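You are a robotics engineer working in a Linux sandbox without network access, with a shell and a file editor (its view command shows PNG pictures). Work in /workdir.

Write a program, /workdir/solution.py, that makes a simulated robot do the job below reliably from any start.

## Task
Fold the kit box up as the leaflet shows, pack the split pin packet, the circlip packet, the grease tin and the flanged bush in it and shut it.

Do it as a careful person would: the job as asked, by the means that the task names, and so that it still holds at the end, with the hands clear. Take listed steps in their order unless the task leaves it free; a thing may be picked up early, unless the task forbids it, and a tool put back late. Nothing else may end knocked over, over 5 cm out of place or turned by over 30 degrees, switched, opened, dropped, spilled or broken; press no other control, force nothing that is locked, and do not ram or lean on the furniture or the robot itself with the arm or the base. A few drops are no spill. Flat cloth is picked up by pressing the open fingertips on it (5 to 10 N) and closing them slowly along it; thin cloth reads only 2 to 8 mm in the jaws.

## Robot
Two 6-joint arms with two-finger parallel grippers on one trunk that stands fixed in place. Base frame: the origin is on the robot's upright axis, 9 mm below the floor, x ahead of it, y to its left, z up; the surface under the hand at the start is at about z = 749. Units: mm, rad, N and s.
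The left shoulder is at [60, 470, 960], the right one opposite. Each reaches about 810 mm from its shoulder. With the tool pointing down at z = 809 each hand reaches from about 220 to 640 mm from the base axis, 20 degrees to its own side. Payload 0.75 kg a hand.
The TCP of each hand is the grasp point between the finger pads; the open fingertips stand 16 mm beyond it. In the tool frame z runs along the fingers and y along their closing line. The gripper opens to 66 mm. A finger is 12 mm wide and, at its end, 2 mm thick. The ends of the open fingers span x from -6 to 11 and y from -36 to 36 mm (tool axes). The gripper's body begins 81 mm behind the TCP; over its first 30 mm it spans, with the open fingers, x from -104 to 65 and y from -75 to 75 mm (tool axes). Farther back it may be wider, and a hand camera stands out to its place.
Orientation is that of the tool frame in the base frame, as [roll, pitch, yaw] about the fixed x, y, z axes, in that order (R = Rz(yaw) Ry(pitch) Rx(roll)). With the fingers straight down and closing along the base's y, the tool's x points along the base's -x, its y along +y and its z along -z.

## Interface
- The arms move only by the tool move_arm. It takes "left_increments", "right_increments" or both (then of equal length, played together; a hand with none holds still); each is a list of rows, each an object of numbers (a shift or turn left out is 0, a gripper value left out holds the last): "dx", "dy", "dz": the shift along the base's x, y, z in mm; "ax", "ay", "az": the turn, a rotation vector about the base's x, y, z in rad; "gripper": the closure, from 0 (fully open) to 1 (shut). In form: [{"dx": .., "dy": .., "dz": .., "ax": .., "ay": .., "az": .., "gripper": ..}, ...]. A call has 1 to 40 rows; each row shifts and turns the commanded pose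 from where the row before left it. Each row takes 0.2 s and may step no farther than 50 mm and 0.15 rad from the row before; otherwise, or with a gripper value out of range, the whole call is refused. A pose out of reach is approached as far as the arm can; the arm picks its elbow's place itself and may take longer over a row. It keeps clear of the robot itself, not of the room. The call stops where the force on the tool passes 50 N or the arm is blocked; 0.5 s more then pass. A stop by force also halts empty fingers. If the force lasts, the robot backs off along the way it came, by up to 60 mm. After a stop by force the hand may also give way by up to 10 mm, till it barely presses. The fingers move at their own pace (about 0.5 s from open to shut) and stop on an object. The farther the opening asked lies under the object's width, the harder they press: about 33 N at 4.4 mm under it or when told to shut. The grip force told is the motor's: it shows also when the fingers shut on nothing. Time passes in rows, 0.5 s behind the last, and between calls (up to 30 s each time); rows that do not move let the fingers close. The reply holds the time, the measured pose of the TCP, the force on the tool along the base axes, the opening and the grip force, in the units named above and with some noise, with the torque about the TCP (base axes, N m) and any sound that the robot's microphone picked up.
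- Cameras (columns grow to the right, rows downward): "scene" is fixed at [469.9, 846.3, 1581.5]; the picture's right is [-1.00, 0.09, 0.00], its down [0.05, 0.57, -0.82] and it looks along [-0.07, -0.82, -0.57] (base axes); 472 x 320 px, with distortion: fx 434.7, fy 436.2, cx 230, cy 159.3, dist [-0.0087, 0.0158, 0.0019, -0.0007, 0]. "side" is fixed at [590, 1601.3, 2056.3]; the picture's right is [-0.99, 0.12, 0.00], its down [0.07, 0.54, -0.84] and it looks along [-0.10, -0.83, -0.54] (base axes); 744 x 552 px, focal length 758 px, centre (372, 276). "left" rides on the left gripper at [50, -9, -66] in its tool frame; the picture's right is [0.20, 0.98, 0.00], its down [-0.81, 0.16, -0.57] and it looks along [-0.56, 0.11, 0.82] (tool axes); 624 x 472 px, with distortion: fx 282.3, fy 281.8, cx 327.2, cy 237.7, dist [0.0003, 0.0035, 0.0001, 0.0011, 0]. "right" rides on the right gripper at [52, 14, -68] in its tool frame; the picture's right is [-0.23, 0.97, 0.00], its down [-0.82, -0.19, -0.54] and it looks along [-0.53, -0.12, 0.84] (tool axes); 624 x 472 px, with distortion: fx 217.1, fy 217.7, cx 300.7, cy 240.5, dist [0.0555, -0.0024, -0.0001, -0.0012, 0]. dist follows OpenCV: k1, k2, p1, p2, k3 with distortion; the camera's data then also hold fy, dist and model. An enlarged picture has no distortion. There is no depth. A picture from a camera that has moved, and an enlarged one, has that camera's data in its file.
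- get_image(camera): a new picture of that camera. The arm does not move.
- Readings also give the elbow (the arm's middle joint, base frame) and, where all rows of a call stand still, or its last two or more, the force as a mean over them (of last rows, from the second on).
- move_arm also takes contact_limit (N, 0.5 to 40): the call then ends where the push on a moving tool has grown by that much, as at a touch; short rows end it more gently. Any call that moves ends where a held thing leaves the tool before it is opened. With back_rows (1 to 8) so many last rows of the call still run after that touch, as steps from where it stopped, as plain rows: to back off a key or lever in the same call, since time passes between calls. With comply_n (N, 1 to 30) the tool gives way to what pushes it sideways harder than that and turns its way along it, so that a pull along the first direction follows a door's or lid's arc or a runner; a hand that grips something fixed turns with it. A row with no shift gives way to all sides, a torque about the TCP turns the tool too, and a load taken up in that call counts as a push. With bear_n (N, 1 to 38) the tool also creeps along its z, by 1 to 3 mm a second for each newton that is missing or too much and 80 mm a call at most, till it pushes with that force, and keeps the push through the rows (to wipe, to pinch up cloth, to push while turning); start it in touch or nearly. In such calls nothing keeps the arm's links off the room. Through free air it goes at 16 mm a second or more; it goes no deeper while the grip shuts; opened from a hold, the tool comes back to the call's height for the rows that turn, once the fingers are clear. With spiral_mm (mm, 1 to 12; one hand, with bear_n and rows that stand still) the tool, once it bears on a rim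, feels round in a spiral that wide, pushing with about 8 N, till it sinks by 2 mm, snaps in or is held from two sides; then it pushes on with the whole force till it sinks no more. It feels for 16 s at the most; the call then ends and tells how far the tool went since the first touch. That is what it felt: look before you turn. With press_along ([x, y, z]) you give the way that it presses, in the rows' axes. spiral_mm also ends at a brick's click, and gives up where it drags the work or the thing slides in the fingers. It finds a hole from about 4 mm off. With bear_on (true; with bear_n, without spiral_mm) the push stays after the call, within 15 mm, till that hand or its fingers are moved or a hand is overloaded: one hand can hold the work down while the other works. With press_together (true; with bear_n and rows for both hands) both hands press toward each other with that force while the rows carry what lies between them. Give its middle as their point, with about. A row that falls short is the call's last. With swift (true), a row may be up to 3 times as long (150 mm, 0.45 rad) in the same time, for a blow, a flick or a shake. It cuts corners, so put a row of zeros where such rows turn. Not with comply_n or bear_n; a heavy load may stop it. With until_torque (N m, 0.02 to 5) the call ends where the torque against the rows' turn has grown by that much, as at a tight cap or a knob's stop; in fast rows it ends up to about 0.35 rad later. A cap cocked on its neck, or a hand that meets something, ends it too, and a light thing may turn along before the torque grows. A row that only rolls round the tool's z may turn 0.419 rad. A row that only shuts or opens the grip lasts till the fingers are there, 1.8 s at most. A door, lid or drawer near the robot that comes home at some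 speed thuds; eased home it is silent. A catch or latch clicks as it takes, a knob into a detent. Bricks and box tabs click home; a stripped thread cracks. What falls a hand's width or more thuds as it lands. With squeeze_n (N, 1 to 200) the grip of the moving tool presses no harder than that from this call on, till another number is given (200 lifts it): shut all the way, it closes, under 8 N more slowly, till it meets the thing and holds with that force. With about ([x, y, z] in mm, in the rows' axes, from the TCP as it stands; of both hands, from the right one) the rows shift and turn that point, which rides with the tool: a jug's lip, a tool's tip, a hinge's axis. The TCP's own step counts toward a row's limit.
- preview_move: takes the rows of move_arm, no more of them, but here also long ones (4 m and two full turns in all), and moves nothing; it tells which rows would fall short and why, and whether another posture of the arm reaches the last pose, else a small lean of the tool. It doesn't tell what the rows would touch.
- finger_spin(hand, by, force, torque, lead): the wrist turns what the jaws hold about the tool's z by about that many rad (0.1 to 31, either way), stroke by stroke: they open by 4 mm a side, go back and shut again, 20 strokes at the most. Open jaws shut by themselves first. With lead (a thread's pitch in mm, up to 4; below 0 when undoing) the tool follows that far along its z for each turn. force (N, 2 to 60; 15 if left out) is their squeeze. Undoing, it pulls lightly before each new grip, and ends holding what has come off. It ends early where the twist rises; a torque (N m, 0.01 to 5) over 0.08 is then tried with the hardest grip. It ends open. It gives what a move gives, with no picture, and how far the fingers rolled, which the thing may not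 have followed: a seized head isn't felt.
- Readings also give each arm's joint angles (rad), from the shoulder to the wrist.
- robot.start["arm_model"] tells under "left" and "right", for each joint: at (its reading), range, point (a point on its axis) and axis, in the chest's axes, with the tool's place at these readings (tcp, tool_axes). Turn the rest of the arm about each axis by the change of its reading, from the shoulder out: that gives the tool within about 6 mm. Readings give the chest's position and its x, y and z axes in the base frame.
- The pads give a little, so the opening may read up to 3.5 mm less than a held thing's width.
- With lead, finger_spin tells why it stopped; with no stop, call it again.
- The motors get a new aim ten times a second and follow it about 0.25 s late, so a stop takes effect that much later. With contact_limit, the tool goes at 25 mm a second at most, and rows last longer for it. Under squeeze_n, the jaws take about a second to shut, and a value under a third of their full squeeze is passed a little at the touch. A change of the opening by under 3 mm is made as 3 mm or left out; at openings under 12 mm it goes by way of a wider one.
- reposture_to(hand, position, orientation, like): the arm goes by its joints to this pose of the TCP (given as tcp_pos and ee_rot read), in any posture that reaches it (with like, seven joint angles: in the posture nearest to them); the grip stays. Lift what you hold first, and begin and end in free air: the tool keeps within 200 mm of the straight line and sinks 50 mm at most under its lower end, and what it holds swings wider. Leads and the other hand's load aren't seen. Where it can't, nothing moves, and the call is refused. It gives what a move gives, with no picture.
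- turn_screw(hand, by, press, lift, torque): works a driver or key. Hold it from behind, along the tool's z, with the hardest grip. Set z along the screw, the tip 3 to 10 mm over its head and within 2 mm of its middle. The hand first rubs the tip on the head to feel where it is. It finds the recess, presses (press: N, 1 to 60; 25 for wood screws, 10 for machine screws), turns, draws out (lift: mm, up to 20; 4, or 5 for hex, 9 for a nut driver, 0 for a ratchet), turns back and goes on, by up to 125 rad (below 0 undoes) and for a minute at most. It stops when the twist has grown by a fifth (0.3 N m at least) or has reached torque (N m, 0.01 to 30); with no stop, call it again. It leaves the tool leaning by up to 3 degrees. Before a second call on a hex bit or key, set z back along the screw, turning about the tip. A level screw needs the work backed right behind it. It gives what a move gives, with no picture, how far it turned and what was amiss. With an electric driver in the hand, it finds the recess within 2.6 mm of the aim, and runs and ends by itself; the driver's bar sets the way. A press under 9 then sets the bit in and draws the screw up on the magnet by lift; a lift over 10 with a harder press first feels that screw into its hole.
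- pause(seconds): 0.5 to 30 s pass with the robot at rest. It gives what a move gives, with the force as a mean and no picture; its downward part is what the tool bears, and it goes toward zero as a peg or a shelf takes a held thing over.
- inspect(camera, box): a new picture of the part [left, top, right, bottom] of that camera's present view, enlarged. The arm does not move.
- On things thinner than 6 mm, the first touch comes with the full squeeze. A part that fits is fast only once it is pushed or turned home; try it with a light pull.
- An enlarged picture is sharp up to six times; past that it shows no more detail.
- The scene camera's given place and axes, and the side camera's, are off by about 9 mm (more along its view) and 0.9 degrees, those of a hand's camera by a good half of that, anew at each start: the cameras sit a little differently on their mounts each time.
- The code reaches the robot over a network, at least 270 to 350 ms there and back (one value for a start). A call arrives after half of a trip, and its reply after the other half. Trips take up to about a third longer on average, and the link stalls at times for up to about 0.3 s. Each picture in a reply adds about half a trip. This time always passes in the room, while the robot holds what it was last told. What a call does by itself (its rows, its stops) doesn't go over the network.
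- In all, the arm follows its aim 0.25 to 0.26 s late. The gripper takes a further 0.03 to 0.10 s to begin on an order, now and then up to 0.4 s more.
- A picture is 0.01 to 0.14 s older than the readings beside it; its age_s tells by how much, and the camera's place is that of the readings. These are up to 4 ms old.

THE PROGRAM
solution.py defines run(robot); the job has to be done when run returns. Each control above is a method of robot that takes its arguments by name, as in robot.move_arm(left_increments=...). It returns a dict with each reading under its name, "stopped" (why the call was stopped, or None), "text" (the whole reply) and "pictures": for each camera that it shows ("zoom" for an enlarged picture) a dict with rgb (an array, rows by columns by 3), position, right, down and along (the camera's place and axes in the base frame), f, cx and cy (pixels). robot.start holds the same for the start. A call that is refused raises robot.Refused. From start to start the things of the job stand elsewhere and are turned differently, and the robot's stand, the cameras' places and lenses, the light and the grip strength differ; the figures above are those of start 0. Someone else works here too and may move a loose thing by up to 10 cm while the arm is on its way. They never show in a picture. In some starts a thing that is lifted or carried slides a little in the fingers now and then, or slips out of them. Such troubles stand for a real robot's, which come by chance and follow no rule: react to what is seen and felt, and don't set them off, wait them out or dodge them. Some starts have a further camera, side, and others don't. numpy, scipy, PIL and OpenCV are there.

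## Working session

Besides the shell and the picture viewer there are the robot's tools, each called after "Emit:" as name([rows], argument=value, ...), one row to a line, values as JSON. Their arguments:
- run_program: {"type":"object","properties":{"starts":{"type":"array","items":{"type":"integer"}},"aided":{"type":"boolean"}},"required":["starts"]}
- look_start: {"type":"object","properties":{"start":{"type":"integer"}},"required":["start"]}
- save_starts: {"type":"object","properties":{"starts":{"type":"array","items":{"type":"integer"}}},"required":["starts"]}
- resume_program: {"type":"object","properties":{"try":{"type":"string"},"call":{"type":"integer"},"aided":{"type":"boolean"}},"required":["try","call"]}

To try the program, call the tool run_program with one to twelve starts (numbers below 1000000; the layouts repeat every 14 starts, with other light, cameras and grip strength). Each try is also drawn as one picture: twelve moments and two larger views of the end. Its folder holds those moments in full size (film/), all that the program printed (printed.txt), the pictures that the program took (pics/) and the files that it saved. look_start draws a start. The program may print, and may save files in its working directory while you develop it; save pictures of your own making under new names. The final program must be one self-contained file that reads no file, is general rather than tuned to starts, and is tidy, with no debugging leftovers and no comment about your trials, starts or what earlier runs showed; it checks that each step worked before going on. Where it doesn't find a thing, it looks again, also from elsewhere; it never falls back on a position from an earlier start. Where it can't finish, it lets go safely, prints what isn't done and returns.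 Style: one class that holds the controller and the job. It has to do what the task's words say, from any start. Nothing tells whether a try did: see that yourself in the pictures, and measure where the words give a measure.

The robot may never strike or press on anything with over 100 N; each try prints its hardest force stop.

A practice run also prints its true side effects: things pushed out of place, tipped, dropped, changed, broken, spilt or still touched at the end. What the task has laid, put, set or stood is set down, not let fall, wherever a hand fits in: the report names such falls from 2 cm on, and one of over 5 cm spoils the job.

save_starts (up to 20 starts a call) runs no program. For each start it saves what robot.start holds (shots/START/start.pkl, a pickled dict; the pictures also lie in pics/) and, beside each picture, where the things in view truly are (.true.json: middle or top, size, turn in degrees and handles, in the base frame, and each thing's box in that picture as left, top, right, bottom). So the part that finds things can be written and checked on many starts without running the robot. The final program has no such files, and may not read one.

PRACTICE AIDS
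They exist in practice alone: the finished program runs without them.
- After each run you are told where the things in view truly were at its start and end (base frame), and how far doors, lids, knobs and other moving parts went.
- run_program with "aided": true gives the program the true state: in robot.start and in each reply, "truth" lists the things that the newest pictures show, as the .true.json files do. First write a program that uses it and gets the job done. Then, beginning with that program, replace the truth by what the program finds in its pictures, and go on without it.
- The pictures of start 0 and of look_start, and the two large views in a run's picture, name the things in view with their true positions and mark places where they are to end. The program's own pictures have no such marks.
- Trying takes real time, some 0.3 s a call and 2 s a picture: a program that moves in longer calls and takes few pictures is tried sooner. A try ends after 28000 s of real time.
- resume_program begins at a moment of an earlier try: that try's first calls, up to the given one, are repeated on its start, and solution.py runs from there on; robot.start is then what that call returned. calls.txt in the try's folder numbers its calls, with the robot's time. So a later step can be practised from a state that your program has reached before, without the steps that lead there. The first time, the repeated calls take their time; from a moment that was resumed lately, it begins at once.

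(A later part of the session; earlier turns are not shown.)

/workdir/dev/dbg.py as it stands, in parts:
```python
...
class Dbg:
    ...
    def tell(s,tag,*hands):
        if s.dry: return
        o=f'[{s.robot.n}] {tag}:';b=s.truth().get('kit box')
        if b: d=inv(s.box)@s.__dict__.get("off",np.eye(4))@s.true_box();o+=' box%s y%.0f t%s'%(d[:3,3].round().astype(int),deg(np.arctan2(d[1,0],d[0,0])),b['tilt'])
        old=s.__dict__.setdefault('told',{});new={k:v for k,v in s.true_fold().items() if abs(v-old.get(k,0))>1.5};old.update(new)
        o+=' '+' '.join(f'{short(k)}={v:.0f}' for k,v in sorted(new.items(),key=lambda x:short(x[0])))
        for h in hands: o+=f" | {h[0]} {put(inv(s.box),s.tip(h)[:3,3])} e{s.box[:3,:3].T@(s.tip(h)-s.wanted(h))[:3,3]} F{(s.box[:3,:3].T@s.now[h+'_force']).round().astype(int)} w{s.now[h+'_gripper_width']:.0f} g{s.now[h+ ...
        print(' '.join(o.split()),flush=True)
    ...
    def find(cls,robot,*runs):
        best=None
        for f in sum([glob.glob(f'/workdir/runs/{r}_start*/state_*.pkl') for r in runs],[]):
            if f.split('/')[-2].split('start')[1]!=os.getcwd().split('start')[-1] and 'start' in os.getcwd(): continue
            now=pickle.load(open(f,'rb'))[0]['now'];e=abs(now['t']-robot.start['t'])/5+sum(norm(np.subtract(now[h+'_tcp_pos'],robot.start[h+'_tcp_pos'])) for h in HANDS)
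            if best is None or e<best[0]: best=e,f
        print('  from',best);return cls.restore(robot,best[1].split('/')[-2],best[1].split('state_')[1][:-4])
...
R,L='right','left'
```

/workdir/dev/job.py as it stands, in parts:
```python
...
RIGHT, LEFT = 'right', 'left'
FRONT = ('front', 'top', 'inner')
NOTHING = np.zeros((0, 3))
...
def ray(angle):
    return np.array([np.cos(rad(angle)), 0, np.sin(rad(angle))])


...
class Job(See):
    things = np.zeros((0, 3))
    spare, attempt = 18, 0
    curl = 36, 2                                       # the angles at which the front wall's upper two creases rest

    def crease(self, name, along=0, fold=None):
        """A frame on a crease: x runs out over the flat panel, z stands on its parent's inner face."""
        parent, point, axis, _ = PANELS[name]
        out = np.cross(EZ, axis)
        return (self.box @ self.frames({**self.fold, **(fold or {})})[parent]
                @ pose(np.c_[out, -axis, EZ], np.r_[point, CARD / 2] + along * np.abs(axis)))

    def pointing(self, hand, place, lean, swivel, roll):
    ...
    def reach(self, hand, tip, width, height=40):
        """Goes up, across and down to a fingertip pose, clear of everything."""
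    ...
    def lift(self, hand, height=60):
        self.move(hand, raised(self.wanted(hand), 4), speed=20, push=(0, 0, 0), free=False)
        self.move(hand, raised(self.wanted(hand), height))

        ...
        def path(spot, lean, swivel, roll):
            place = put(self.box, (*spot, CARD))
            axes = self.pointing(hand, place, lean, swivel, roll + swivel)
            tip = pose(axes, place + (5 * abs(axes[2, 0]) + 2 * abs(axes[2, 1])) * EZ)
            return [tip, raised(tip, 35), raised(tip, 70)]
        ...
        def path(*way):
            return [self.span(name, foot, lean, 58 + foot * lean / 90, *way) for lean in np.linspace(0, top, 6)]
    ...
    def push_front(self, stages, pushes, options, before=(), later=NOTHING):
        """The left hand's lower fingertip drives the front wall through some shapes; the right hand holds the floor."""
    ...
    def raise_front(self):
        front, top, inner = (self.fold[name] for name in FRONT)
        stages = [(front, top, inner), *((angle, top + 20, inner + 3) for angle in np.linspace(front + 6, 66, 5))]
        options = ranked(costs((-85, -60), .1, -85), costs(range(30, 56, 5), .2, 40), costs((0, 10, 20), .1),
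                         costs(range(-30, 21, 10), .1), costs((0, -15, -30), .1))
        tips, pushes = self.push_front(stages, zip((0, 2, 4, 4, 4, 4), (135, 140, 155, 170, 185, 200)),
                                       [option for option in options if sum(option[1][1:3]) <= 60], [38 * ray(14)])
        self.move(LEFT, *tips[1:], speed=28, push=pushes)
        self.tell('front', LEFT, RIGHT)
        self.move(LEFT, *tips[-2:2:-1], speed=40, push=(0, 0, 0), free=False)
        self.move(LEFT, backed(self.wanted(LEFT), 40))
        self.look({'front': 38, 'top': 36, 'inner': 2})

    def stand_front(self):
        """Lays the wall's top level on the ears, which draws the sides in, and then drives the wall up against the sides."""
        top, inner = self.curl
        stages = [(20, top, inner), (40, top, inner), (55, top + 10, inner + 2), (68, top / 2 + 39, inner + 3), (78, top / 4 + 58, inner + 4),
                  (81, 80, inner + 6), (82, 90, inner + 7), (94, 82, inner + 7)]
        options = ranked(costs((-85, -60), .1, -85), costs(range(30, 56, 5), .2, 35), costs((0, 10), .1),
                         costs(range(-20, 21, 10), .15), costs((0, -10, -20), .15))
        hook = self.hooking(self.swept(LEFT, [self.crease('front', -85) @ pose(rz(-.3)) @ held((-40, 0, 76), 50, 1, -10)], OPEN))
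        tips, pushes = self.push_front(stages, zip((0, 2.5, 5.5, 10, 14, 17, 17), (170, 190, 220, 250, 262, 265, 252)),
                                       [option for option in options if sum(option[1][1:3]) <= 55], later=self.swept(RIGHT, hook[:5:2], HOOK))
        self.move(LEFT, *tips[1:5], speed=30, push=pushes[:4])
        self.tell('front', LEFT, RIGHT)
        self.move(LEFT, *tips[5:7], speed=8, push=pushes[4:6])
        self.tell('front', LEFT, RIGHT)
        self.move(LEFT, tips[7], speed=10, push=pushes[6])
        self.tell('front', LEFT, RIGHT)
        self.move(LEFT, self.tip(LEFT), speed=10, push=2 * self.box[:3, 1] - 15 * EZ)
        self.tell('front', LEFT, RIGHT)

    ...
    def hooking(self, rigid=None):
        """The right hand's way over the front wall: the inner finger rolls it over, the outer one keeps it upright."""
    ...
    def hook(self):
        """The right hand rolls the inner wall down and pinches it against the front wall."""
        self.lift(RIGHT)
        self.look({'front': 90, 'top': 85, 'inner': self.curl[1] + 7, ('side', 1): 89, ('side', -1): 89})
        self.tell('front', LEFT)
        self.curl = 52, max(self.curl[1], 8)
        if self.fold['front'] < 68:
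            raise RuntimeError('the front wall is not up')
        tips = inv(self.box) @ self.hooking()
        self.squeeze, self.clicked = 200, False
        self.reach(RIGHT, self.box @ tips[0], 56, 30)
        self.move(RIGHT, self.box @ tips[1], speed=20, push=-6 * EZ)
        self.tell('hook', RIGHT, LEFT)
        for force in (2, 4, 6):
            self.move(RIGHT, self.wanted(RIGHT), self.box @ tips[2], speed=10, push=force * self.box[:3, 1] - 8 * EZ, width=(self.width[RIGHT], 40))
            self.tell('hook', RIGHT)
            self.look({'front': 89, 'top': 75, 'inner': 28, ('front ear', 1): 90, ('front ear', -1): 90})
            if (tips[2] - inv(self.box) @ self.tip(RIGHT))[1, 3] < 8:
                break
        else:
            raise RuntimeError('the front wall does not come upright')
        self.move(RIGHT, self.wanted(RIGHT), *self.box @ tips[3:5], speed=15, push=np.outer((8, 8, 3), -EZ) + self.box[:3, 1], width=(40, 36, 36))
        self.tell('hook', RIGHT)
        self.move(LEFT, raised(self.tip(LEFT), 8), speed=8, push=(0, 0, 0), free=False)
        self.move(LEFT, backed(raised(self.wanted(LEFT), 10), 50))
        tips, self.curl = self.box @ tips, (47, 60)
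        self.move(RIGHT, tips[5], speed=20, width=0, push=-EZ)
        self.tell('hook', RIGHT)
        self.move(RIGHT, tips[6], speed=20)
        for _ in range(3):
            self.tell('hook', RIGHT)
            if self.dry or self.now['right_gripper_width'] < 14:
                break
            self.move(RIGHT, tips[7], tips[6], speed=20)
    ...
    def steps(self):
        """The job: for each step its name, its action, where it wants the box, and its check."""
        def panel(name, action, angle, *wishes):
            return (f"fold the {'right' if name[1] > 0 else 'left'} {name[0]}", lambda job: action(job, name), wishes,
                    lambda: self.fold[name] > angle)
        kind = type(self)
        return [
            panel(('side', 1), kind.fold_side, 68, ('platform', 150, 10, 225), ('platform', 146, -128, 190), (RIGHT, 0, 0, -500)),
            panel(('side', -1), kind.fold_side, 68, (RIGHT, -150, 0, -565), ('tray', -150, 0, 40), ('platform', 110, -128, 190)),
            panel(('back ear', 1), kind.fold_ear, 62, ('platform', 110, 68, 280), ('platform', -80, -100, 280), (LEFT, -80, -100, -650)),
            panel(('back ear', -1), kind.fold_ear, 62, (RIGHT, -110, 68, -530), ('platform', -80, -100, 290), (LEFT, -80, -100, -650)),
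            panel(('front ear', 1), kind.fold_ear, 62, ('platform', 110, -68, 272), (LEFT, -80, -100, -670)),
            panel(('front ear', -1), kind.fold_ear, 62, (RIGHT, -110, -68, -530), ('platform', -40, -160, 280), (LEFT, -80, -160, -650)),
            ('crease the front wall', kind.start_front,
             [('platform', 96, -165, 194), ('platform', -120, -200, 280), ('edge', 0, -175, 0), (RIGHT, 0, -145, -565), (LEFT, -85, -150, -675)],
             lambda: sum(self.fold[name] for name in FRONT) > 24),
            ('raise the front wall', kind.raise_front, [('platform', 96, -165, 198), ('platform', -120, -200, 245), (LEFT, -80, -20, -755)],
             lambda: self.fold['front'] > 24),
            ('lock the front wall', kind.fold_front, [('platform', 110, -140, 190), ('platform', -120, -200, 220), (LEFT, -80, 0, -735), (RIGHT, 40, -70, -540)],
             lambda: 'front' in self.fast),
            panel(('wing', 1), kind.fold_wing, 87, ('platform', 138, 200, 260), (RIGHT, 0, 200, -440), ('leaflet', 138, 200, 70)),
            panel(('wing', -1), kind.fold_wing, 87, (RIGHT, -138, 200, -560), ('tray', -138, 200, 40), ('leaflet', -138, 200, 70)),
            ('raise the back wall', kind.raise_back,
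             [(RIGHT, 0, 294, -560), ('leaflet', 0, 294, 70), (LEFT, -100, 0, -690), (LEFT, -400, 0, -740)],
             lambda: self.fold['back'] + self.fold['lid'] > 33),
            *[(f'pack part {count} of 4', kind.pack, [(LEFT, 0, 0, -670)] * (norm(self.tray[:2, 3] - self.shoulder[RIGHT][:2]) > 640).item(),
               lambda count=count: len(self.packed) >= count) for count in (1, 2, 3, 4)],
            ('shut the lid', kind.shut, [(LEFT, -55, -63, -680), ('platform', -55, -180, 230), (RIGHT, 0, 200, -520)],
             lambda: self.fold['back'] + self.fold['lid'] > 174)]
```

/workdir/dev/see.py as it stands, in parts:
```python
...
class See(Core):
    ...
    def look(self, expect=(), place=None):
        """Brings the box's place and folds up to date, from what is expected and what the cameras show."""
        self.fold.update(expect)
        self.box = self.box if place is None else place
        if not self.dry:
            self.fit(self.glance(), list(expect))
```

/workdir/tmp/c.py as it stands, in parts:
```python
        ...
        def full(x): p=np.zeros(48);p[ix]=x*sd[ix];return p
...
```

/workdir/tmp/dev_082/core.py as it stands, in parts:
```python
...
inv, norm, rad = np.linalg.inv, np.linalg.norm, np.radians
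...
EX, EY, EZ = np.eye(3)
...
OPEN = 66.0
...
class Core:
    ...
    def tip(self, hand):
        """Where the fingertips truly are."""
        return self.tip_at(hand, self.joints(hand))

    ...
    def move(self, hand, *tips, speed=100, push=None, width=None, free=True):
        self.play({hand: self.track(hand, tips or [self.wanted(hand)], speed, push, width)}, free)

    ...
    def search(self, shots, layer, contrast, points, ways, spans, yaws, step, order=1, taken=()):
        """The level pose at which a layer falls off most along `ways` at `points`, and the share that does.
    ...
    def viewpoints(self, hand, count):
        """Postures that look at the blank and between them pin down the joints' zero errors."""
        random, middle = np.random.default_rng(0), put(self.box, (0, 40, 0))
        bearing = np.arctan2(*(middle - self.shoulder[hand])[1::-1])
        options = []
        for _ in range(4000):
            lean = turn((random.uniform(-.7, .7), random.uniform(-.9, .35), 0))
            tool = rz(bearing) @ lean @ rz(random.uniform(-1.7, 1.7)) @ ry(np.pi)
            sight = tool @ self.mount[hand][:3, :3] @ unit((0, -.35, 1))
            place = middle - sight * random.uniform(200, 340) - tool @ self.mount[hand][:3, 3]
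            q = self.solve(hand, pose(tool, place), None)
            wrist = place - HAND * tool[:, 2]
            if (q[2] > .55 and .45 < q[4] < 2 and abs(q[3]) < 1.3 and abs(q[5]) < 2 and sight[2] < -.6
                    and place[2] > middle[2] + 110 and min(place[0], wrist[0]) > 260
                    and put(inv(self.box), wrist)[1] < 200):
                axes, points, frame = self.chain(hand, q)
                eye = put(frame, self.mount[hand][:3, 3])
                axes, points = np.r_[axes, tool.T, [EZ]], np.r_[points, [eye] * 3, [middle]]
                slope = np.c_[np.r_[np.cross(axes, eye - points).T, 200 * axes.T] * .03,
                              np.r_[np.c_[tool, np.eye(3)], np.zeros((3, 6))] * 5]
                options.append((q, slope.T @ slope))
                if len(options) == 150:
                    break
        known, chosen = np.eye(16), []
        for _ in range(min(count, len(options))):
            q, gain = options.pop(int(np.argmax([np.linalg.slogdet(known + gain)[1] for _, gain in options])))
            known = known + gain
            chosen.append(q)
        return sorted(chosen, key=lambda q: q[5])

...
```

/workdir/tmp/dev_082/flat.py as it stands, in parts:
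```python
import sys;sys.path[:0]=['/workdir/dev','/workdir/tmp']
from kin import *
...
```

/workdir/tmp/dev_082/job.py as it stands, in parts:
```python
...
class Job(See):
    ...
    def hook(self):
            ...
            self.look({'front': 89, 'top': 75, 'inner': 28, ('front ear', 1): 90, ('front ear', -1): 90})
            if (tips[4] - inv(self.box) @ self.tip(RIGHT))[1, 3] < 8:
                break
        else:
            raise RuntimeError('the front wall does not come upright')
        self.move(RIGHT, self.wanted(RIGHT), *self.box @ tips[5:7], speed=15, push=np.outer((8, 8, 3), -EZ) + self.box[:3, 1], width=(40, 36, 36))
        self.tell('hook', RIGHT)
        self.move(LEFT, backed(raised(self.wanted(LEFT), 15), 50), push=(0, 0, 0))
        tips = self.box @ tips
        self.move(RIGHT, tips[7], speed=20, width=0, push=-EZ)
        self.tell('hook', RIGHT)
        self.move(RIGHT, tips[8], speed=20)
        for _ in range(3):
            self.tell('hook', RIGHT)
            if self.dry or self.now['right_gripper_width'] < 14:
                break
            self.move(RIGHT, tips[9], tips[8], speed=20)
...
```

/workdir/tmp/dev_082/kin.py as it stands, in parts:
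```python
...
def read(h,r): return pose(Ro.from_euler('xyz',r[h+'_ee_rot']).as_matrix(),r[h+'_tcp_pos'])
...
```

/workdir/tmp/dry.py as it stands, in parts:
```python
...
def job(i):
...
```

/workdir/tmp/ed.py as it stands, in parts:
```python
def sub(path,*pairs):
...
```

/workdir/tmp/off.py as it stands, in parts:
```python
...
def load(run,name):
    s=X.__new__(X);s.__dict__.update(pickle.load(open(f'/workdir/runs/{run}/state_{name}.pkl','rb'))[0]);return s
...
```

```bash
cd /workdir; cat dev/see.py; grep -n "def push_front" -A75 tmp/dev_082/job.py
```

```text
from core import *

TRAY = np.array([93.0, 112.0, 13.0])                   # half its sides along the rim, and the rim's height
TRAY_FLOOR, PART_HEIGHT = 3.5, 17.5
LEAFLET = np.array([210.0, 155.0, 265.0])              # half its width, and its top edge from its foot
SHAPES = {('front', 'top', 'inner'): ((0, 0, 0), (0, 30, 8), (25, 45, 10), (52, 50, 15), (52, 60, 50), (52, 45, 105), (90, 86, 94)),
          ('back', 'lid', 'flap'): ((0, 0, 0), (0, 0, 45), (20, 10, 48), (40, 6, 48), (40, 25, 55), (5, 25, 55), (48, 43, 55),
                                    (69, 47, 55), (86, 60, 55), (86, 79, 92), (89, 91, 86))}
GRID = lattice([(-240, 240), (-240, 240), (0, 0)], 1).reshape(481, 481, 3)
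CORNERS = (np.repeat(range(len(PANELS)), 12),
           np.concatenate([np.c_[np.resize(panel[3], (12, 2)), [CARD / 2] * 12] for panel in PANELS.values()]))


def border(half, step):
    """Points round a rectangle, and the way out at each."""
    rows = [(side * half[k] * way + along * np.cross(way, EZ), side * way)
            for k, way in enumerate((EX, EY)) for side in (1, -1)
            for along in np.linspace(6 - half[1 - k], half[1 - k] - 6, int(2 * half[1 - k] / step))]
    return np.array(rows).transpose(1, 0, 2)


def disc(radius):
    return cv2.getStructuringElement(cv2.MORPH_ELLIPSE, (2 * radius + 1,) * 2)


def outlines(mask):
    return cv2.findContours(mask, cv2.RETR_EXTERNAL, cv2.CHAIN_APPROX_NONE)[0]


class See(Core):
    fast = ()

    def find_leaflet(self, shots):
        """The middle of the leaflet's foot, by its bright border and its dark drawings."""
        marks = [(x, 4, 0, -1) for x in range(-200, 201, 20)]
        marks += [(210 * side, up, side, 0) for side in (1, -1) for up in (17, 50, 85, 145, 230)] * 2
        marks += [(x, up, 0, way) for x in range(60, 141, 20) for up, way in ((17, 1), (85, -1))]
        marks += [(middle + side * half, up, -side, 0) for side in (1, -1) for middle, half, up in (
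            (100, 48, 50), (-100, 56, 50), (-52, 34, 145), (50, 30, 145), (150, 45, 145), (-150, 42, 230))]
        x, up, *ways = np.array(marks, float).T
        level = self.box[2, 3] * EZ
        share, place = self.search(shots, 'light', .04, np.c_[x, up / 2, up * .866] + level, np.c_[(*ways, 0 * x)],
                                   ((0, 1200), (-1000, 600)), rad(np.arange(-210, -20, 2.5)), 8)
        self.share = share  # dev
        return place @ pose(place=level) if share > .3 else None

    def find_tray(self, shots, about, reach, taken=()):
        points, ways = border(TRAY, 10)
        points, ways, level = np.r_[points + 4 * ways, points - 4 * ways], np.r_[-ways, ways], self.box[2, 3] * EZ
        points += level + 11 * EZ
        for reach, yaws, step in ((reach, np.arange(-45, 45, 3), 4), (170, np.arange(-3, 4), 2.5)):
            share, about = self.search(shots, 'light', .015, points, ways, np.add.outer(about[:2, 3], (-reach, reach)),
                                       heading(about) + rad(yaws), step, taken=taken)
        self.share = share  # dev
        return about @ pose(place=level) if share > .2 else None

    def stand_out(self, shot, ground, zones, height):
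        """Where, at a height over the ground, the picture differs from each zone's plain colour, and where it sees at all."""
        spots = self.pixels(shot, put(inv(shot['pose']) @ ground, GRID + height * EZ)).astype('f4')
        sight = cv2.remap(shot['free'], spots, None, cv2.INTER_NEAREST) > .99
        view = np.log(cv2.GaussianBlur(cv2.remap(shot['rgb'], spots, None, cv2.INTER_LINEAR), (0, 0), .8) + 15.)
        zones = [zone for zone in zones if (sight & zone).sum() > 3000]
        odd = sight & np.any(zones, 0)
        for zone in zones:
            view -= np.median(view[sight & zone], 0)
            for _ in range(3):
                plain = sight & zone & (np.ptp(view, axis=2) < .15) & (np.abs(view.mean(2)) < .25)
                view -= (GRID + EZ) @ np.linalg.lstsq((GRID + EZ)[plain], view[plain], rcond=None)[0]
            odd &= ~zone | (np.hypot(np.ptp(view, axis=2), np.maximum(view.mean(2), 0)) > .25)
        odd = cv2.morphologyEx(cv2.morphologyEx(odd.astype('u1'), cv2.MORPH_CLOSE, disc(2)), cv2.MORPH_OPEN, disc(1))
        for ring in outlines(odd):
            cv2.fillPoly(odd, [cv2.convexHull(ring) if np.ptp(ring, axis=0).max() < 60 else ring], 1)
        return odd, sight

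    def find_parts(self, shot, ground, zones):
        """The footprints of the parts on a ground made of plain zones: first those that lie flat, then those on edge."""
        layers, sights = zip(*[self.stand_out(shot, ground, zones, height) for height in (1, PART_HEIGHT, 2 * PART_HEIGHT)])
        solid, sight, parts = layers[0] * layers[1], cv2.erode((sights[0] & sights[1]).astype('u1'), disc(2)), []
        self.solid = solid.copy()  # dev
        for core, longest in ((13, 82), (6, 90)):
            gap, owner = cv2.distanceTransformWithLabels(1 - cv2.erode(solid, disc(core)), cv2.DIST_L2, 5)
            for label in range(1, owner.max() + 1):
                blob = cv2.morphologyEx(solid * (owner == label) * (gap < 1.35 * core), cv2.MORPH_OPEN, disc(4))
                if not blob.any():
                    continue
                ring = max(outlines(blob), key=len)[:, 0, ::-1]
                middle, sides, angle = cv2.minAreaRect(GRID[tuple(ring.T)][:, :2].astype('f4'))
                if min(sides) < 58 and 30 < max(sides) < longest:
                    parts.append(dict(frame=ground @ pose(rz(rad(angle + 90 * (sides[0] > sides[1]))), (*middle, 0)),
                                      sides=np.sort(sides), whole=sight[tuple(ring.T)].all(),
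                                      round=core > 6 and cv2.contourArea(cv2.convexHull(ring)) < .86 * sides[0] * sides[1]))
            solid = layers[1] * layers[2] * (gap > 1.7 * core)
        return parts

    # ------------------------------------------------------------------ the half folded box

    def locate(self, shots, skip, reach, step):
        """Searches round the box's last place for where its rims fit best."""
        moves = lattice([(-reach, reach)] * 2 + [(-reach, reach)], step)
        boxes = np.array([self.box @ pose(rz(a / 160), (x, y, 0)) for x, y, a in moves])
        score = -norm(moves, axis=1) / reach * .1
        for shot in shots:
            owner, flat, outward, alone = self.rims(shot, self.box, self.fold, 2)
            keep, frames, views = alone & ~np.isin(owner, skip), self.frames(self.fold), inv(shot['pose']) @ boxes
            inner, outer = (self.pixels(shot, self.folded(frames, owner, flat + way * outward)[keep] @ views[:, :3, :3].transpose(0, 2, 1)
                                        + views[:, None, :3, 3]) for way in (-step, step))
            score += (np.clip(sample(shot['hue'], inner) - sample(shot['hue'], outer), -.06, .06)
                      * sample(shot['free'], inner) * sample(shot['free'], outer)).sum(1)
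        self.box = boxes[score.argmax()]

    def shadow(self, shot, fold):
        """The card's outline in a picture of a quarter of the size."""
        mask, view = np.zeros(shot['free'][::4, ::4].shape, 'u1'), inv(shot['pose']) @ self.box
        spots = self.pixels(shot, put(view, self.folded(self.frames(fold), *CORNERS)))
        for ring in np.clip(4 * spots, -1e5, 1e5).astype('i4').reshape(len(PANELS), -1, 2):
            cv2.fillConvexPoly(mask, cv2.convexHull(ring), 1, shift=4)
        return mask > 0

    def tint(self, shot):
        """For each pixel of that size: its area in square cm, counted against the card where it lacks the card's colour."""
        hue, free, inside = shot['hue'][::4, ::4], shot['free'][::4, ::4] > .99, self.shadow(shot, self.fold)
        if min((free & inside).sum(), (free & ~inside).sum()) < 200:
            return 0 * hue
        card, ground = np.percentile(hue[free & inside], 60), np.percentile(hue[free & ~inside], 40)
        area = (.4 * norm(shot['pose'][:3, 3] - put(self.box, (0, 0, 25))) / shot['f']) ** 2
        return free * min(area, .2) * np.clip((4 * hue - 2 * card - 2 * ground) / max(card - ground, .06), -1, 1)

    def evidence(self, shots, fold):
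        """How well the pictures bear these folds out, by the card's rims and its outline."""
        finds = [self.match(shot, self.box, fold, 2.5, 2) for shot in shots]
        return sum(2 * np.minimum(found['strength'] / 8, 1).sum() - .7 * len(found['sought'])
                   + .5 * shot['tint'][self.shadow(shot, fold)].sum() for shot, found in zip(shots, finds))

    def refine(self, shots, spread, reaches):
        """Fits the box's place and folds to the rims; returns the share found and each fold's uncertainty."""
        box, fold = self.box, np.array([self.fold[name] for name in CREASES])
        scale = np.r_[.05, 8, 8, [spread[name] for name in CREASES], [1.2] * 3 * len(shots)]

        def errors(x):
            y = x * scale
            self.box, self.fold = box @ pose(rz(y[0]), (*y[1:3], 0)), dict(zip(CREASES, fold + y[3:3 + len(fold)]))
            frames = self.frames(self.fold)
            parts = [self.misses(shot, found, pose(place=slip) @ inv(shot['pose']) @ self.box, frames)
                     for shot, found, slip in zip(shots, finds, y[3 + len(fold):].reshape(-1, 3))]
            gaps = np.concatenate(parts) / reach * 3
            return np.r_[np.sign(gaps) * np.sqrt(np.log1p(gaps ** 2)) * .7, x]
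        x = np.zeros(len(scale))
        for reach in reaches:
            finds = [self.match(shot, self.box, self.fold, reach) for shot in shots]
            fit = least_squares(errors, x, max_nfev=8)
            x = fit.x
            rest = errors(x)[:-len(x)]
        doubt = np.sqrt(np.diag(inv(fit.jac.T @ fit.jac))) * scale
        return (np.abs(rest) < .8).sum() / (sum(len(found['sought']) for found in finds) + 30), dict(zip(CREASES, doubt[3:]))

    def fit(self, shots, changed):
        """The box's place and folds from pictures, where the creases named may be far from their guess."""
        moving = set(changed)
        for name in CREASES:
            if PANELS[name][0] in moving:
                moving.add(name)
        skip, start = [k for k, name in enumerate(PANELS) if name in moving], (self.box, self.fold)
        for reach, step in ((24, 4), (126, 7)):
            self.box, self.fold = start
            self.locate(shots, skip, reach, step)
            self.refine(shots, dict.fromkeys(CREASES, .5), (6, 3))
            for shot in shots:
                shot['tint'] = self.tint(shot)
            for name in sorted(changed, key=CREASES.index) + [name for name in CREASES if name not in self.fast]:
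                guess, rate = start[1][name], .12 if name in changed else .3
                angles = {self.fold[name], *np.arange(0, max(guess + 25, 30 * (name in changed)), 5 if name in changed else 8.)}
                self.fold = max(({**self.fold, name: angle} for angle in angles),
                                key=lambda fold: self.evidence(shots, fold) - rate * min(abs(fold[name] - guess), 30)
                                - 4 * (name not in changed and fold[name] != self.fold[name]))
            loose = [name for name in CREASES if name in changed or abs(self.fold[name] - start[1][name]) > 3]
            share, doubt = self.refine(shots, {name: 8 if name in loose else 1 for name in CREASES}, (5, 3, 2))
            if share > .35:
                break
        self.fold = {name: start[1][name] if name in self.fast else angle * (angle > 3.5) for name, angle in self.fold.items()}
        return share, doubt

    def refit(self, shots):
        """As fit, for a box that may have sprung into any of its usual shapes."""
        self.fit(shots, ())
        for names, shapes in SHAPES.items():
            if names[0] not in self.fast:
                self.fold = max([self.fold] + [{**self.fold, **dict(zip(names, shape))} for shape in shapes],
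                                key=lambda fold: self.evidence(shots, fold))
                self.fit(shots, names)

    def glance(self):
        middle = put(self.box, (0, 50, 25))
        shots = [self.shoot(camera, middle, 240) for camera in self.fixed]
        for hand in HANDS:
            if not shots or unit(put(inv(self.tip(hand) @ inv(TIP) @ self.mount[hand]), middle))[2] > .3 and norm((self.tip(hand)[:3, 3] - middle)[:2]) < 330:
                shots.append(self.shoot(hand))
        return shots

    def look(self, expect=(), place=None):
        """Brings the box's place and folds up to date, from what is expected and what the cameras show."""
        self.fold.update(expect)
        self.box = self.box if place is None else place
        if not self.dry:
            self.fit(self.glance(), list(expect))
425:    def push_front(self):
426-        """The left hand's lower fingertip raises the front wall and then bears on it; the right hand holds the floor."""
427-        front, top, inner = (self.fold[name] for name in FRONT)
428-        stages = np.array([(front, top, inner), *((angle, top + 20, inner + 5) for angle in np.linspace(front + 6, 74, 5)), (77, 85, inner + 5)])
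429-        stages[:, 1] -= np.maximum(stages.sum(1) - 170, 0)
430-        points = [49.2 * ray(a) + 7 * ray(b) + 14 * ray(c) - 2 * ray(c + 90) for a, b, c in stages.cumsum(1)]
431-        points.insert(0, points[0] + (36 * ray(14) if front < 25 else 20 * ray(30)))
432-
433-        def path(along, first, more, slant, twist):
434-            leans = np.interp([point[0] for point in points], (-25, 70), (first + more, first))
435-            tips = [self.crease('front', along) @ pose(rz(rad(twist)), point) @ held(-OPEN / 2 * ray(-lean), lean, 1, slant)
436-                    for point, lean in zip(points, leans)]
437-            return [raised(tips[0], 50), *tips]
438-        options = ranked(costs((-85, -60), .1, -85), costs(range(30, 56, 5), .2, 40), costs((0, 10, 20), .1),
439-                         costs(range(-30, 21, 10), .1), costs((0, -15, -30), .1))
440-        options = [option for option in options if sum(option[1][1:3]) <= 60]
441-        spots = {(x, y): abs(x + 20) / 40 + y / 5 for x in (-50, -20, 20, 50) for y in (10, 25, 40)}
442-        hook = self.hooking(84, self.swept(LEFT, path(-85, 45, 10, -10, -30)[-1:], OPEN))
443-        folds = [dict(zip(FRONT, stage)) for stage in stages[::2]]
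444-        tips = path(*self.team_up(LEFT, path, options, OPEN, spots, FRONT, folds, OPEN, [NOTHING] * len(points) + [self.swept(RIGHT, hook[:7:3], HOOK)]))[1:]
445-        self.reach(LEFT, tips[0], OPEN)
446-        pushes = [force * self.crease('front')[:3, :3] @ ray(angle + 135) for force, angle in zip((0, 2, 4, 4, 4, 4), stages[:, 0])]
447-        self.move(LEFT, *tips[1:4], speed=25, push=pushes[:3])
448-        self.tell('front', LEFT, RIGHT)
449-        self.move(LEFT, *tips[4:], speed=30, push=pushes[3:] + [-6 * EZ])
450-        for turn_number in range(4):
451-            self.tell('front', LEFT, RIGHT)
452-            self.look(dict(zip(FRONT, stages[-1])))
453-            if 74 < self.fold['front'] < 86 or turn_number == 3:
454-                break
455-            step = np.clip(49.2 * (ray(self.fold['front']) - ray(80))[0], -8, 14)
456-            self.move(LEFT, pose(place=step * self.box[:3, 1]) @ self.wanted(LEFT), speed=20)
457-
458-    def lean_on(self, spots, overhang, skew, rigid=None, least=40):
459-        """The pose in which the back of the left hand's shut fingers lies on a wall's top edge."""
460-        def path(spot, lean, swivel, roll):
461-            place = put(self.box, spot)
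462-            axes = self.pointing(LEFT, place, lean, swivel, roll + swivel)
463-            ahead = unit(axes[:, 2] * [1, 1, 0])
464-            tip = pose(axes, place + overhang * ahead + (2 - overhang * np.tan(rad(67.4 - lean))) * EZ)
465-            return [tip, raised(tip, 40)]
466-        options = []
467-        for cost, option in ranked(spots, costs(range(least, 66, 5), .2, 43), costs(range(-60, 61, 10), .05), costs((90, -90))):
468-            inward = -np.sign(option[0][0]) * EX if abs(option[0][0]) > 95 else EY
469-            square = unit(path(*option)[0][:2, 2]) @ (self.box[:3, :3] @ inward)[:2]
470-            if square > np.cos(rad(skew)):
471-                options.append((cost + 5 * (1 - square), option))
472-        return path(*self.choose(LEFT, path, sorted(options), 0, rigid))[0]
473-
474-    def hooking(self, front, rigid=None):
475-        """The right hand's way over the front wall: the inner finger rolls it over, the outer one pushes it upright."""
476-        ridge = (49.2 * ray(front))[0]
477-        stages = ((ridge - 14, 88, 8, 54), (ridge - 28, 79, 8, 54), (ridge - 37, 65, 8, 54), (ridge - 40, 49, 8, 54), (-41, 45, 6, 40),
478-                  (-36, 28, -4, 38), (-33, 9.5, -11, 36), (-5, 13, -11, 0), (-7, 12, -1, 0), (-8, 15, 8, 0))
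479-
480-        def path(flip, along, slant, twist):
481-            return [self.crease('front', along) @ pose(rz(rad(twist))) @ held((x, 0, z) + width / 2 * ray(-lean), lean, flip, slant)
482-                    for x, z, lean, width in stages]
483-        options = ranked(FLIPS, costs((40, 55, 70), .1, 55), costs((-10, 0, 10, 20), .2), costs((0, 8, -8), .4))
484-        options = [option for option in options if option[1][1] + option[1][2] <= 80]
485-        return path(*self.choose(RIGHT, path, options, HOOK, rigid))
486-
487-    def hook(self):
488-        """The right hand rolls the inner wall down and pinches it against the front wall."""
489-        self.lift(RIGHT)
490-        self.look({name: self.fold[name] for name in FRONT})
491-        if self.fold['front'] < 68:
492-            raise RuntimeError('the front wall is not up')
493-        tips = inv(self.box) @ self.hooking(min(self.fold['front'], 85))
494-        self.squeeze, self.clicked = 200, False
495-        self.reach(RIGHT, self.box @ tips[0], 54, 20)
496-        self.move(RIGHT, *self.box @ tips[1:4], speed=20, push=np.outer((1, 5, 7), -EZ))
497-        self.tell('hook', RIGHT, LEFT)
498-        for force in (2, 4, 6):
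499-            self.move(RIGHT, self.wanted(RIGHT), self.box @ tips[4], speed=10, push=force * self.box[:3, 1] - 8 * EZ, width=(self.width[RIGHT], 40))
500-            self.tell('hook', RIGHT)
```

```bash
cd /workdir; cat runs/083_start195/full.txt | cut -c1-200; tail -n 8 runs/083_start195/calls.txt | cut -c1-200; ls runs/083_start195; for s in 163 193; do echo == $s; grep -n "the front wall is not up" -B3 -A4 runs/083_start$s/full.txt | cut -c1-230 | tail -n 9; done
```

```text
blank scene 0.74
survey: the left hand cannot reach
blank scene 0.84
survey: the left hand cannot reach
blank scene 0.84
ERROR RuntimeError('the left hand cannot reach') [('run', 7), ('survey', 884), ('calibrate', 643), ('swing', 378), ('move', 361), ('track', 346)]
141 267.0 s pause
142 267.4 s get_image
143 269.8 s move_arm
144 271.2 s pause
145 271.6 s get_image
146 274.9 s move_arm
147 276.3 s pause
148 276.7 s get_image
calls.txt
film
film.png
full.txt
lag.pkl
pics
printed.txt
solution.py
== 163
--
144-[427] front: box[-1 -1 0] y0 t0 Lfe=79 front=24 | l [-81.4 -43.5 21. ] e[ 3.2 -8.9 -17.8] F[ 2 -4 9] w65 g0 | r [20.7 26.8 4.2] e[ 0.7 1.8 -0.1] F[ 4 1 28] w66 g0
145-[433] look 0.62 BAD front 6/24 BAD top 50/26 BAD inner 15/-1: box[ 0 -1 0] y0 t0
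146-[433] front: box[ 0 -1 0] y0 t0 | l [-81.3 -43.3 20.7] e[ 3.1 -9.3 -18.1] F[ 0 -3 8] w65 g0
147:lock the front wall: the front wall is not up
148-[443] look 0.17 BADPOSE [ 1.7 18.1] -9.5 BAD Lbe 6/80 BAD front 6/23 BAD top 50/26 BAD inner 15/-1: box[ -2 -19 30] y9 t16 Ls=70
149-  SOUND 444 heard: thud, thud
150-  SOUND 445 heard: thud
151-   choose r (0, 0)  18
== 193
128-[315] front: box[-1 0 0] y-0 t0 Lfe=80 | l [-69.9 -48.8 24.7] e[ 1.3 -8.5 -16.4] F[-1 2 10] w65 g0 | r [20.5 11.6 6.1] e[0.5 1.6 1. ] F[ 5 1 32] w66 g0
129-[320] look 0.59 BAD front 10/21 BAD top 50/24 BAD inner 7/-2: box[0 0 0] y-0 t0
130-[320] front: box[0 0 0] y-0 t0 | l [-69.8 -48.8 24.8] e[ 1.4 -8.6 -16.2] F[ 0 -1 13] w65 g0
131:lock the front wall: the front wall is not up
132-[329] look 0.22 BADPOSE [29. 2.9] 4.6 BAD Lfe 0/80 BAD Ls 59/73 BAD top 50/22 BAD inner 7/-2 BAD Rfe -0/79: box[-29 -2 42] y-4 t8 front=14
133-   choose r (0, 0)  18
134-[345] review BADPOSE [-167.7 743.6] 3.8 BAD Lfe 0/80 BAD Ls 60/73 BAD front 32/13 BAD top 48/21 BAD inner 10/-2 BAD Lbe 5/80 BAD Rfe 0/79 BAD back 48/-0 BAD Rs 45/78 BAD Rbe 20/79: box[ 114 -767 230] y-7 t45 top=21
135-STEP 0 fold the right side t=855 call 345
```

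```bash
cd /workdir; cat tmp/ed.py; cat tmp/dry.py; cat > tmp/q.py <<'E'
import sys,pickle,glob,re;sys.path.insert(0,'/workdir/dev')
from dbg import *
for d in sorted(glob.glob('/workdir/runs/083_start*')):
    t=open(d+'/full.txt').read();m=re.search(r'STEP 8 .*call (\d+)',t)
    if not m: continue
    st=pickle.load(open(f'{d}/state_{m[1]}.pkl','rb'))[0];L=pickle.load(open(sorted(glob.glob(f'{d}/log_{int(m[1]):04d}_*'))[0],'rb'))
    print(d[-3:],[round(st['fold'][k]) for k in FRONT],[round(L['F'].get(k,-99)) for k in FRONT], re.findall(r'\] front:.*?(front=\d+).*?(top=\d+)',t[t.find('STEP 7'):])[:1])
E
python tmp/q.py
```

```text
def sub(path,*pairs):
    t=open(path).read()
    for a,b in zip(pairs[::2],pairs[1::2]):
        if isinstance(a,tuple):
            i=t.index(a[0]);j=t.index(a[1],i+1);t=t[:i]+b+t[j:]
        else:
            assert t.count(a)==1,(t.count(a),a);t=t.replace(a,b)
    open(path,'w').write(t)
from map import *
LAY=pickle.load(open('/workdir/tmp/layouts.pkl','rb'))
f=lambda P:'(%d,%d,%d)'%(*P[:2,3],round(deg(heading(P))))
def setup(i):
    l=LAY[i];s=fresh(0,0,0,{});s.box,s.tray,s.leaflet=l['box'],l['tray'],l['leaflet']
    yaw=np.angle(sum(np.exp(1j*heading(x)) for x in(s.box,s.tray,s.leaflet)))
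    s.edge=pose(rz(yaw),put(s.box,(0,-178,0)));s.map_things();s.packed={}
    s.parts=sorted([dict(frame=pose(rz(rad(w+90)),(*c[:2],s.box[2,3]+3.5)),sides=np.sort(z[:2]),round=k>1,where='tray') for k,(c,w,z) in enumerate(l['parts'])],key=lambda p:(not p['round'],norm(p['frame'][:2,3])));return s
FROM=int(os.environ.get('FROM',0));TO=int(os.environ.get('TO',99))
def job(i):
    s=setup(i);t=time.time();o=f'{i} {f(s.box)}:';steps=s.steps()
    if FROM: s.fold.update({6:F2,7:{**F2,'top':38,'inner':2},8:{**F2,'front':38,'top':36,'inner':2},9:F3,12:{**F3,('wing',1):102,('wing',-1):102,'back':38,'lid':6,'flap':45},16:{**F3,('wing',1):102,('wing',-1):102,'back':float(os.environ.get('BACK',38)),'lid':float(os.environ.get('LID',6)),'flap':45}}[FROM])
    for k,st in list(enumerate(steps))[FROM:TO]:
        target=s.best_place(steps[k:]);tag=''.join(w[0] for w in st[0].replace('fold the ','').replace(' the','').split())
        try:
            if s.apart(target,s.box)>=12:
                o+=' ->%s%s'%(f(target),'[%d]'%(len(s.tried)-1))+('!%d'%c if (c:=max(s.crowding(np.array([blend(s.box,target,a) for a in(.25,.5,.75,1)]),0)))>0 else '');s.relocate(target)
            s.spare=18;st[1](s);o+=' %s%d'%(tag[:3].rstrip('1234'),s.spare)
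            if tag[0]=='p':
                h,a,b,w,_,k=s.ferry(s.parts[0],HANDS);o+=h[0];p=s.parts.pop(0);s.packed[k]=dict(p,frame=pose(place=(*put(inv(s.box),b[:3,3])[:2],3)));s.map_things()
        except RuntimeError as e: o+=f' {tag} FAIL {e}';break
    return o+' %ds'%(time.time()-t)
if __name__=='__main__':
    with Pool(2) as p:
        for o in p.imap(job,[int(a) for a in sys.argv[1:]] or range(14)): print(o,flush=True)
161 [29, 35, 0] [31, 33, 2] [('front=66', 'top=49')]
163 [32, 32, 0] [32, 34, 2] [('front=69', 'top=50')]
165 [29, 31, 0] [31, 31, 2] [('front=67', 'top=45')]
167 [34, 30, 4] [36, 32, 1] [('front=45', 'top=62')]
173 [33, 35, 0] [32, 35, 2] [('front=68', 'top=50')]
175 [30, 33, 0] [30, 32, 2] [('front=66', 'top=49')]
177 [31, 28, 4] [32, 32, 2] [('front=67', 'top=49')]
179 [31, 40, 0] [31, 34, 2] [('front=66', 'top=51')]
180 [33, 36, 0] [34, 34, 2] [('front=70', 'top=47')]
189 [31, 33, 0] [31, 26, 1] [('front=67', 'top=37')]
193 [37, 34, 0] [30, 32, 2] [('front=65', 'top=46')]
```

```bash
cd /workdir; awk '/^STEP 6/{c=1} /^STEP 8/{c=0} c' runs/083_start167/full.txt | head -32 | cut -c1-230
```

```text
STEP 6 crease the front wall t=595 call 254
   choose r (1, 25, -10) card 14
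   choose l (-60, 45, -10, -15) thing 0
   choose r (1, 0, -10) card 14
   {'thing': 211, 'platform': 53, 'wrist': 18, 'limits': 46, 'bench': 22}
   choose r (1, 0, 0) card 10
   choose l (-85, 40, 0, -15) thing -2
   choose r (1, 25, 0) card 6
   choose l (-60, 40, -10, -15) thing 3
   choose r (1, 0, 10) card 2
   choose l (-60, 40, -10, -15) thing 3
[268] down: box[-2 -2 0] y-0 t0 | r [ 23.9 -144.3 4.6] e[-1.1 0.4 2.8] F[ 4 1 22] w66 g0
[270] caught: box[-2 1 0] y-0 t0 | r [ 22.9 -145.9 4.2] e[-2.1 -1.1 2.4] F[ 6 1 37] w57 g0
[273] down: box[-2 1 0] y-0 t0 | r [ 24.5 -144.6 1.6] e[-0.5 0.1 -0.6] F[ 3 0 21] w66 g0
[275] caught: box[-2 1 0] y-0 t0 | r [ 24.1 -144.2 1.8] e[-0.9 0.5 -0.3] F[ 2 0 28] w61 g10
[276] raised: box[-3 2 0] y1 t0 inner=2 top=2 | r [ 24.8 -142.7 3.4] e[-0.2 2. -0.8] F[ 1 -5 27] w61 g10
[277] prised: box[-6 7 0] y2 t0 inner=12 top=12 | r [ 25.1 -135.8 11.7] e[ 0.1 6.7 -1.5] F[ 2 -4 30] w60 g10
[278] under: box[-5 2 0] y1 t0 | l [ -54.7 -150.4 17.2] e[ 2.3 -0.8 -0.9] F[-1 -7 2] w30 g1 | r [ 24.8 -140.7 11.9] e[-0.2 8.5 -1.4] F[-1 -4 28] w60 g9
[282] leaned: box[-4 6 0] y1 t0 inner=9 top=10 | l [ -55.6 -150.1 16.5] e[ 1.4 -0.5 -1.7] F[-1 -4 -1] w30 g1 | r [ 25.1 -134.2 21.3] e[ 0.1 7.2 -2.2] F[ 3 1 23] w64 g0
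[283] top: box[-2 8 0] y-0 t0 inner=13 top=62 | l [ -57.1 -117.2 56.9] e[-0. 4. 5.3] F[ -1 -10 -2] w31 g2 | r [ 24.4 -132.9 21.5] e[-0.6 8.5 -2.1] F[ 2 1 24] w64 g0
[292] look 0.55: box[1 0 0] y0 t0 inner=1 top=30
STEP 7 raise the front wall t=680 call 292
   move to [ 398. -248.] -110 [0, (30, 7)]
   choose r (('side', -1), 0, 1, 0)  18
[298] carried: box[-52 -38 0] y30 t0 | r [-143.7 -92.4 30.1] e[-0.4 3. 1. ] F[4 1 2] w2 g21
[303] look 0.69: box[1 0 0] y0 t0
   choose l (-60, 30, 10, -20, -30) card 7
   choose r ((20, 10), 15, 90, 180)  18
   choose l (-60, 40, 0, -20, -30) platform 4
   choose r ((20, 10), 15, 90, 180)  18
   choose l (-85, 30, 0, -10, -30) thing 2
   choose r ((20, 25), 0, -60, 0)  18
```

```bash
cd /workdir; awk '/^STEP 7/{c=1} /^STEP 8/{c=0} c' runs/083_start167/full.txt | grep -v choose | sed -n 4,14p | cut -c1-230; grep -n "choose l" runs/083_start167/full.txt | sed -n 1,60p | tail -n 32 | head -14
```

```text
[303] look 0.69: box[1 0 0] y0 t0
[315] front: box[ 7 13 0] y-2 t0 front=45 inner=9 top=62 | l [-47.7 -58.9 89.9] e[-0.4 4.1 4.2] F[-3 -8 2] w66 g0 | r [30.6 20.4 3.5] e[10.6 10.4 -0.8] F[ 2 3 24] w66 g0
[321] look 0.65: box[ 0 -1 0] y0 t0 front=20 inner=1 top=32
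STEP 7 raise the front wall t=766 call 321
[327] front: box[ 0 -1 0] y0 t0 Lfe=85 Ls=78 Rfe=86 Rs=78 front=74 top=39 | l [-88.3 -54.2 85.5] e[-3.3 3.9 0.4] F[-4 -7 2] w66 g0 | r [24. 7.9 3.5] e[ 9.9 10.4 -0.8] F[ 2 2 26] w66 g0
[333] look 0.67: box[0 0 0] y0 t0 Lfe=79 Rfe=80 front=36 top=32
STEP 7 raise the front wall t=898 call 384
   move to [ 410. -236.] -105 [-7, (31, 7)]
[391] carried: box[-33 3 0] y9 t0 | r [73.2 19.2 30.8] e[-0.1 1.1 1.9] F[ 3 -3 7] w2 g21
[396] look 0.68: box[0 0 0] y-0 t0
[408] front: box[0 0 0] y-0 t0 Lfe=84 Rfe=84 front=69 inner=2 top=54 | l [-75. -58.6 86.5] e[-2.7 4.3 0.9] F[-4 -6 1] w66 g0 | r [21.4 24.5 2.1] e[ 1.4 -0.5 -0.9] F[ 0 0 29] w65 g0
67:   choose l ((-80, -160), 35, -60, -45) card 2
69:   choose l ((-80, -160), 35, -60, -45) card 2
84:   choose l ((-80, -160), 45, 30, 45) thing 0
86:   choose l ((-80, -160), 45, 30, 45) thing 8
88:   choose l ((-80, -160), 45, 30, 90) thing -3
90:   choose l ((-80, -160), 45, 30, 45) thing 7
95:   choose l (-60, 45, -10, -15) thing 0
99:   choose l (-85, 40, 0, -15) thing -2
101:   choose l (-60, 40, -10, -15) thing 3
103:   choose l (-60, 40, -10, -15) thing 3
119:   choose l (-60, 30, 10, -20, -30) card 7
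121:   choose l (-60, 40, 0, -20, -30) platform 4
123:   choose l (-85, 30, 0, -10, -30) thing 2
125:   choose l (-85, 30, 0, -20, -15) thing 1
```

```bash
cd /workdir/tmp; cat > e1.py <<'E'
from ed import sub
sub('/workdir/dev/job.py',
"    curl = 36, 2                                       # the angles at which the front wall's upper two creases rest\n","",
("    def push_front(","        def path(along, first"),'''    def push_front(self, stages, pushes, options, before, later=NOTHING):
        """The left hand's lower fingertip drives the front wall through some shapes; the right hand holds the floor."""
        radius = 12 if stages[0][2] < 40 else 3
        points = [49.2 * ray(a) + 7 * ray(b) + radius * ray(c) - 2.5 * ray(c + 90) for a, b, c in np.cumsum(stages, 1)]
        points.insert(0, points[0] + before)

''',
"""        self.reach(LEFT, tips[0], OPEN)
        return tips,""","""        self.reach(LEFT, tips[0], OPEN)
        self.move(RIGHT, push=self.push[RIGHT] * EZ - 2.5 * self.box[:3, 1])
        return tips,""",
"<= 60], [38 * ray(14)])","<= 60], 38 * ray(14))",
"""        self.look({'front': 38, 'top': 36, 'inner': 2})
""","""        self.look({'front': 32, 'top': 33, 'inner': 2})
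""",
("        top, inner = self.curl\n","        options = ranked"),"""        front, top, inner = (self.fold[name] for name in FRONT)
        stages = [(front, top, inner), (.7 * front + 20, top + 8, inner), (.35 * front + 44, top + 14, inner + 2), (68, top / 2 + 41, inner + 3),
                  (78, top / 4 + 59, inner + 4), (81, 80, inner + 6), (82, 90, inner + 7), (94, 82, inner + 7)]
        before = max(38 * ray(front + top + inner)[0] + 14, 16) * ray(-12)
""",
"<= 55], later=self.swept","<= 55], before, self.swept",
"""        self.tell('front', LEFT, RIGHT)

    def lean_on""","""        self.tell('front', LEFT, RIGHT)
        if not 40 < self.tip(LEFT)[2, 3] - OPEN / 2 * abs(self.tip(LEFT)[2, 1]) - self.box[2, 3] < 68:
            raise RuntimeError('the finger is not on the front wall')
        self.lift(RIGHT)
        self.look({'front': 90, 'top': 85, 'inner': inner + 7, ('side', 1): 89, ('side', -1): 89})
        self.tell('front', LEFT)
        if self.fold['front'] < 68:
            raise RuntimeError('the front wall is not up')

    def lean_on""",
("""        self.lift(RIGHT)
        self.look({'front': 90, 'top': 85, 'inner': self.curl""","        tips = inv(self.box) @ self.hooking()"),"",
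"tips, self.curl = self.box @ tips, (47, 60)","tips = self.box @ tips",
"lambda: self.fold['front'] > 24)","lambda: self.fold['front'] > 22)",
)
sub('/workdir/dev/core.py',
"if (q[2] > .55 and .45 < q[4] < 2 and","if (q[1] < 1.1 and .55 < q[2] < 2.9 and .45 < q[4] < 2 and")
sub('dry.py',"'front':38,'top':36","'front':32,'top':33")
E
python e1.py; grep -n curl ../dev/*.py; FROM=7 TO=9 timeout 570 python dry.py 7 11 13 12 5 9 3 0
```

```text
7 (355,-266,-106): ->(374,-272,-140)[2] rfw8 ->(374,-236,-110)[1] lfw9 23s
11 (343,-208,-101): ->(362,-236,-150)[5]!10 rfw5 ->(374,-176,-165)[2] lfw5 71s
13 (362,-285,-101): ->(386,-260,-115)[3] rfw4 lfw6 38s
12 (314,-124,-106): ->(434,-140,-170)[2]!15 rfw10 ->(410,-104,-170)[1] lfw6 38s
5 (402,-77,-121): rfw12 lfw9 5s
9 (357,-153,-129): ->(362,-152,-155)[1] rfw13 lfw4 6s
3 (308,-150,-95): ->(422,-128,-100)[2]!6 rfw6 lfw9 23s
0 (269,-138,-136): ->(458,-236,-115)[1]!40 rfw13 ->(338,-164,-165)[2]!14 lfw8 16s
```

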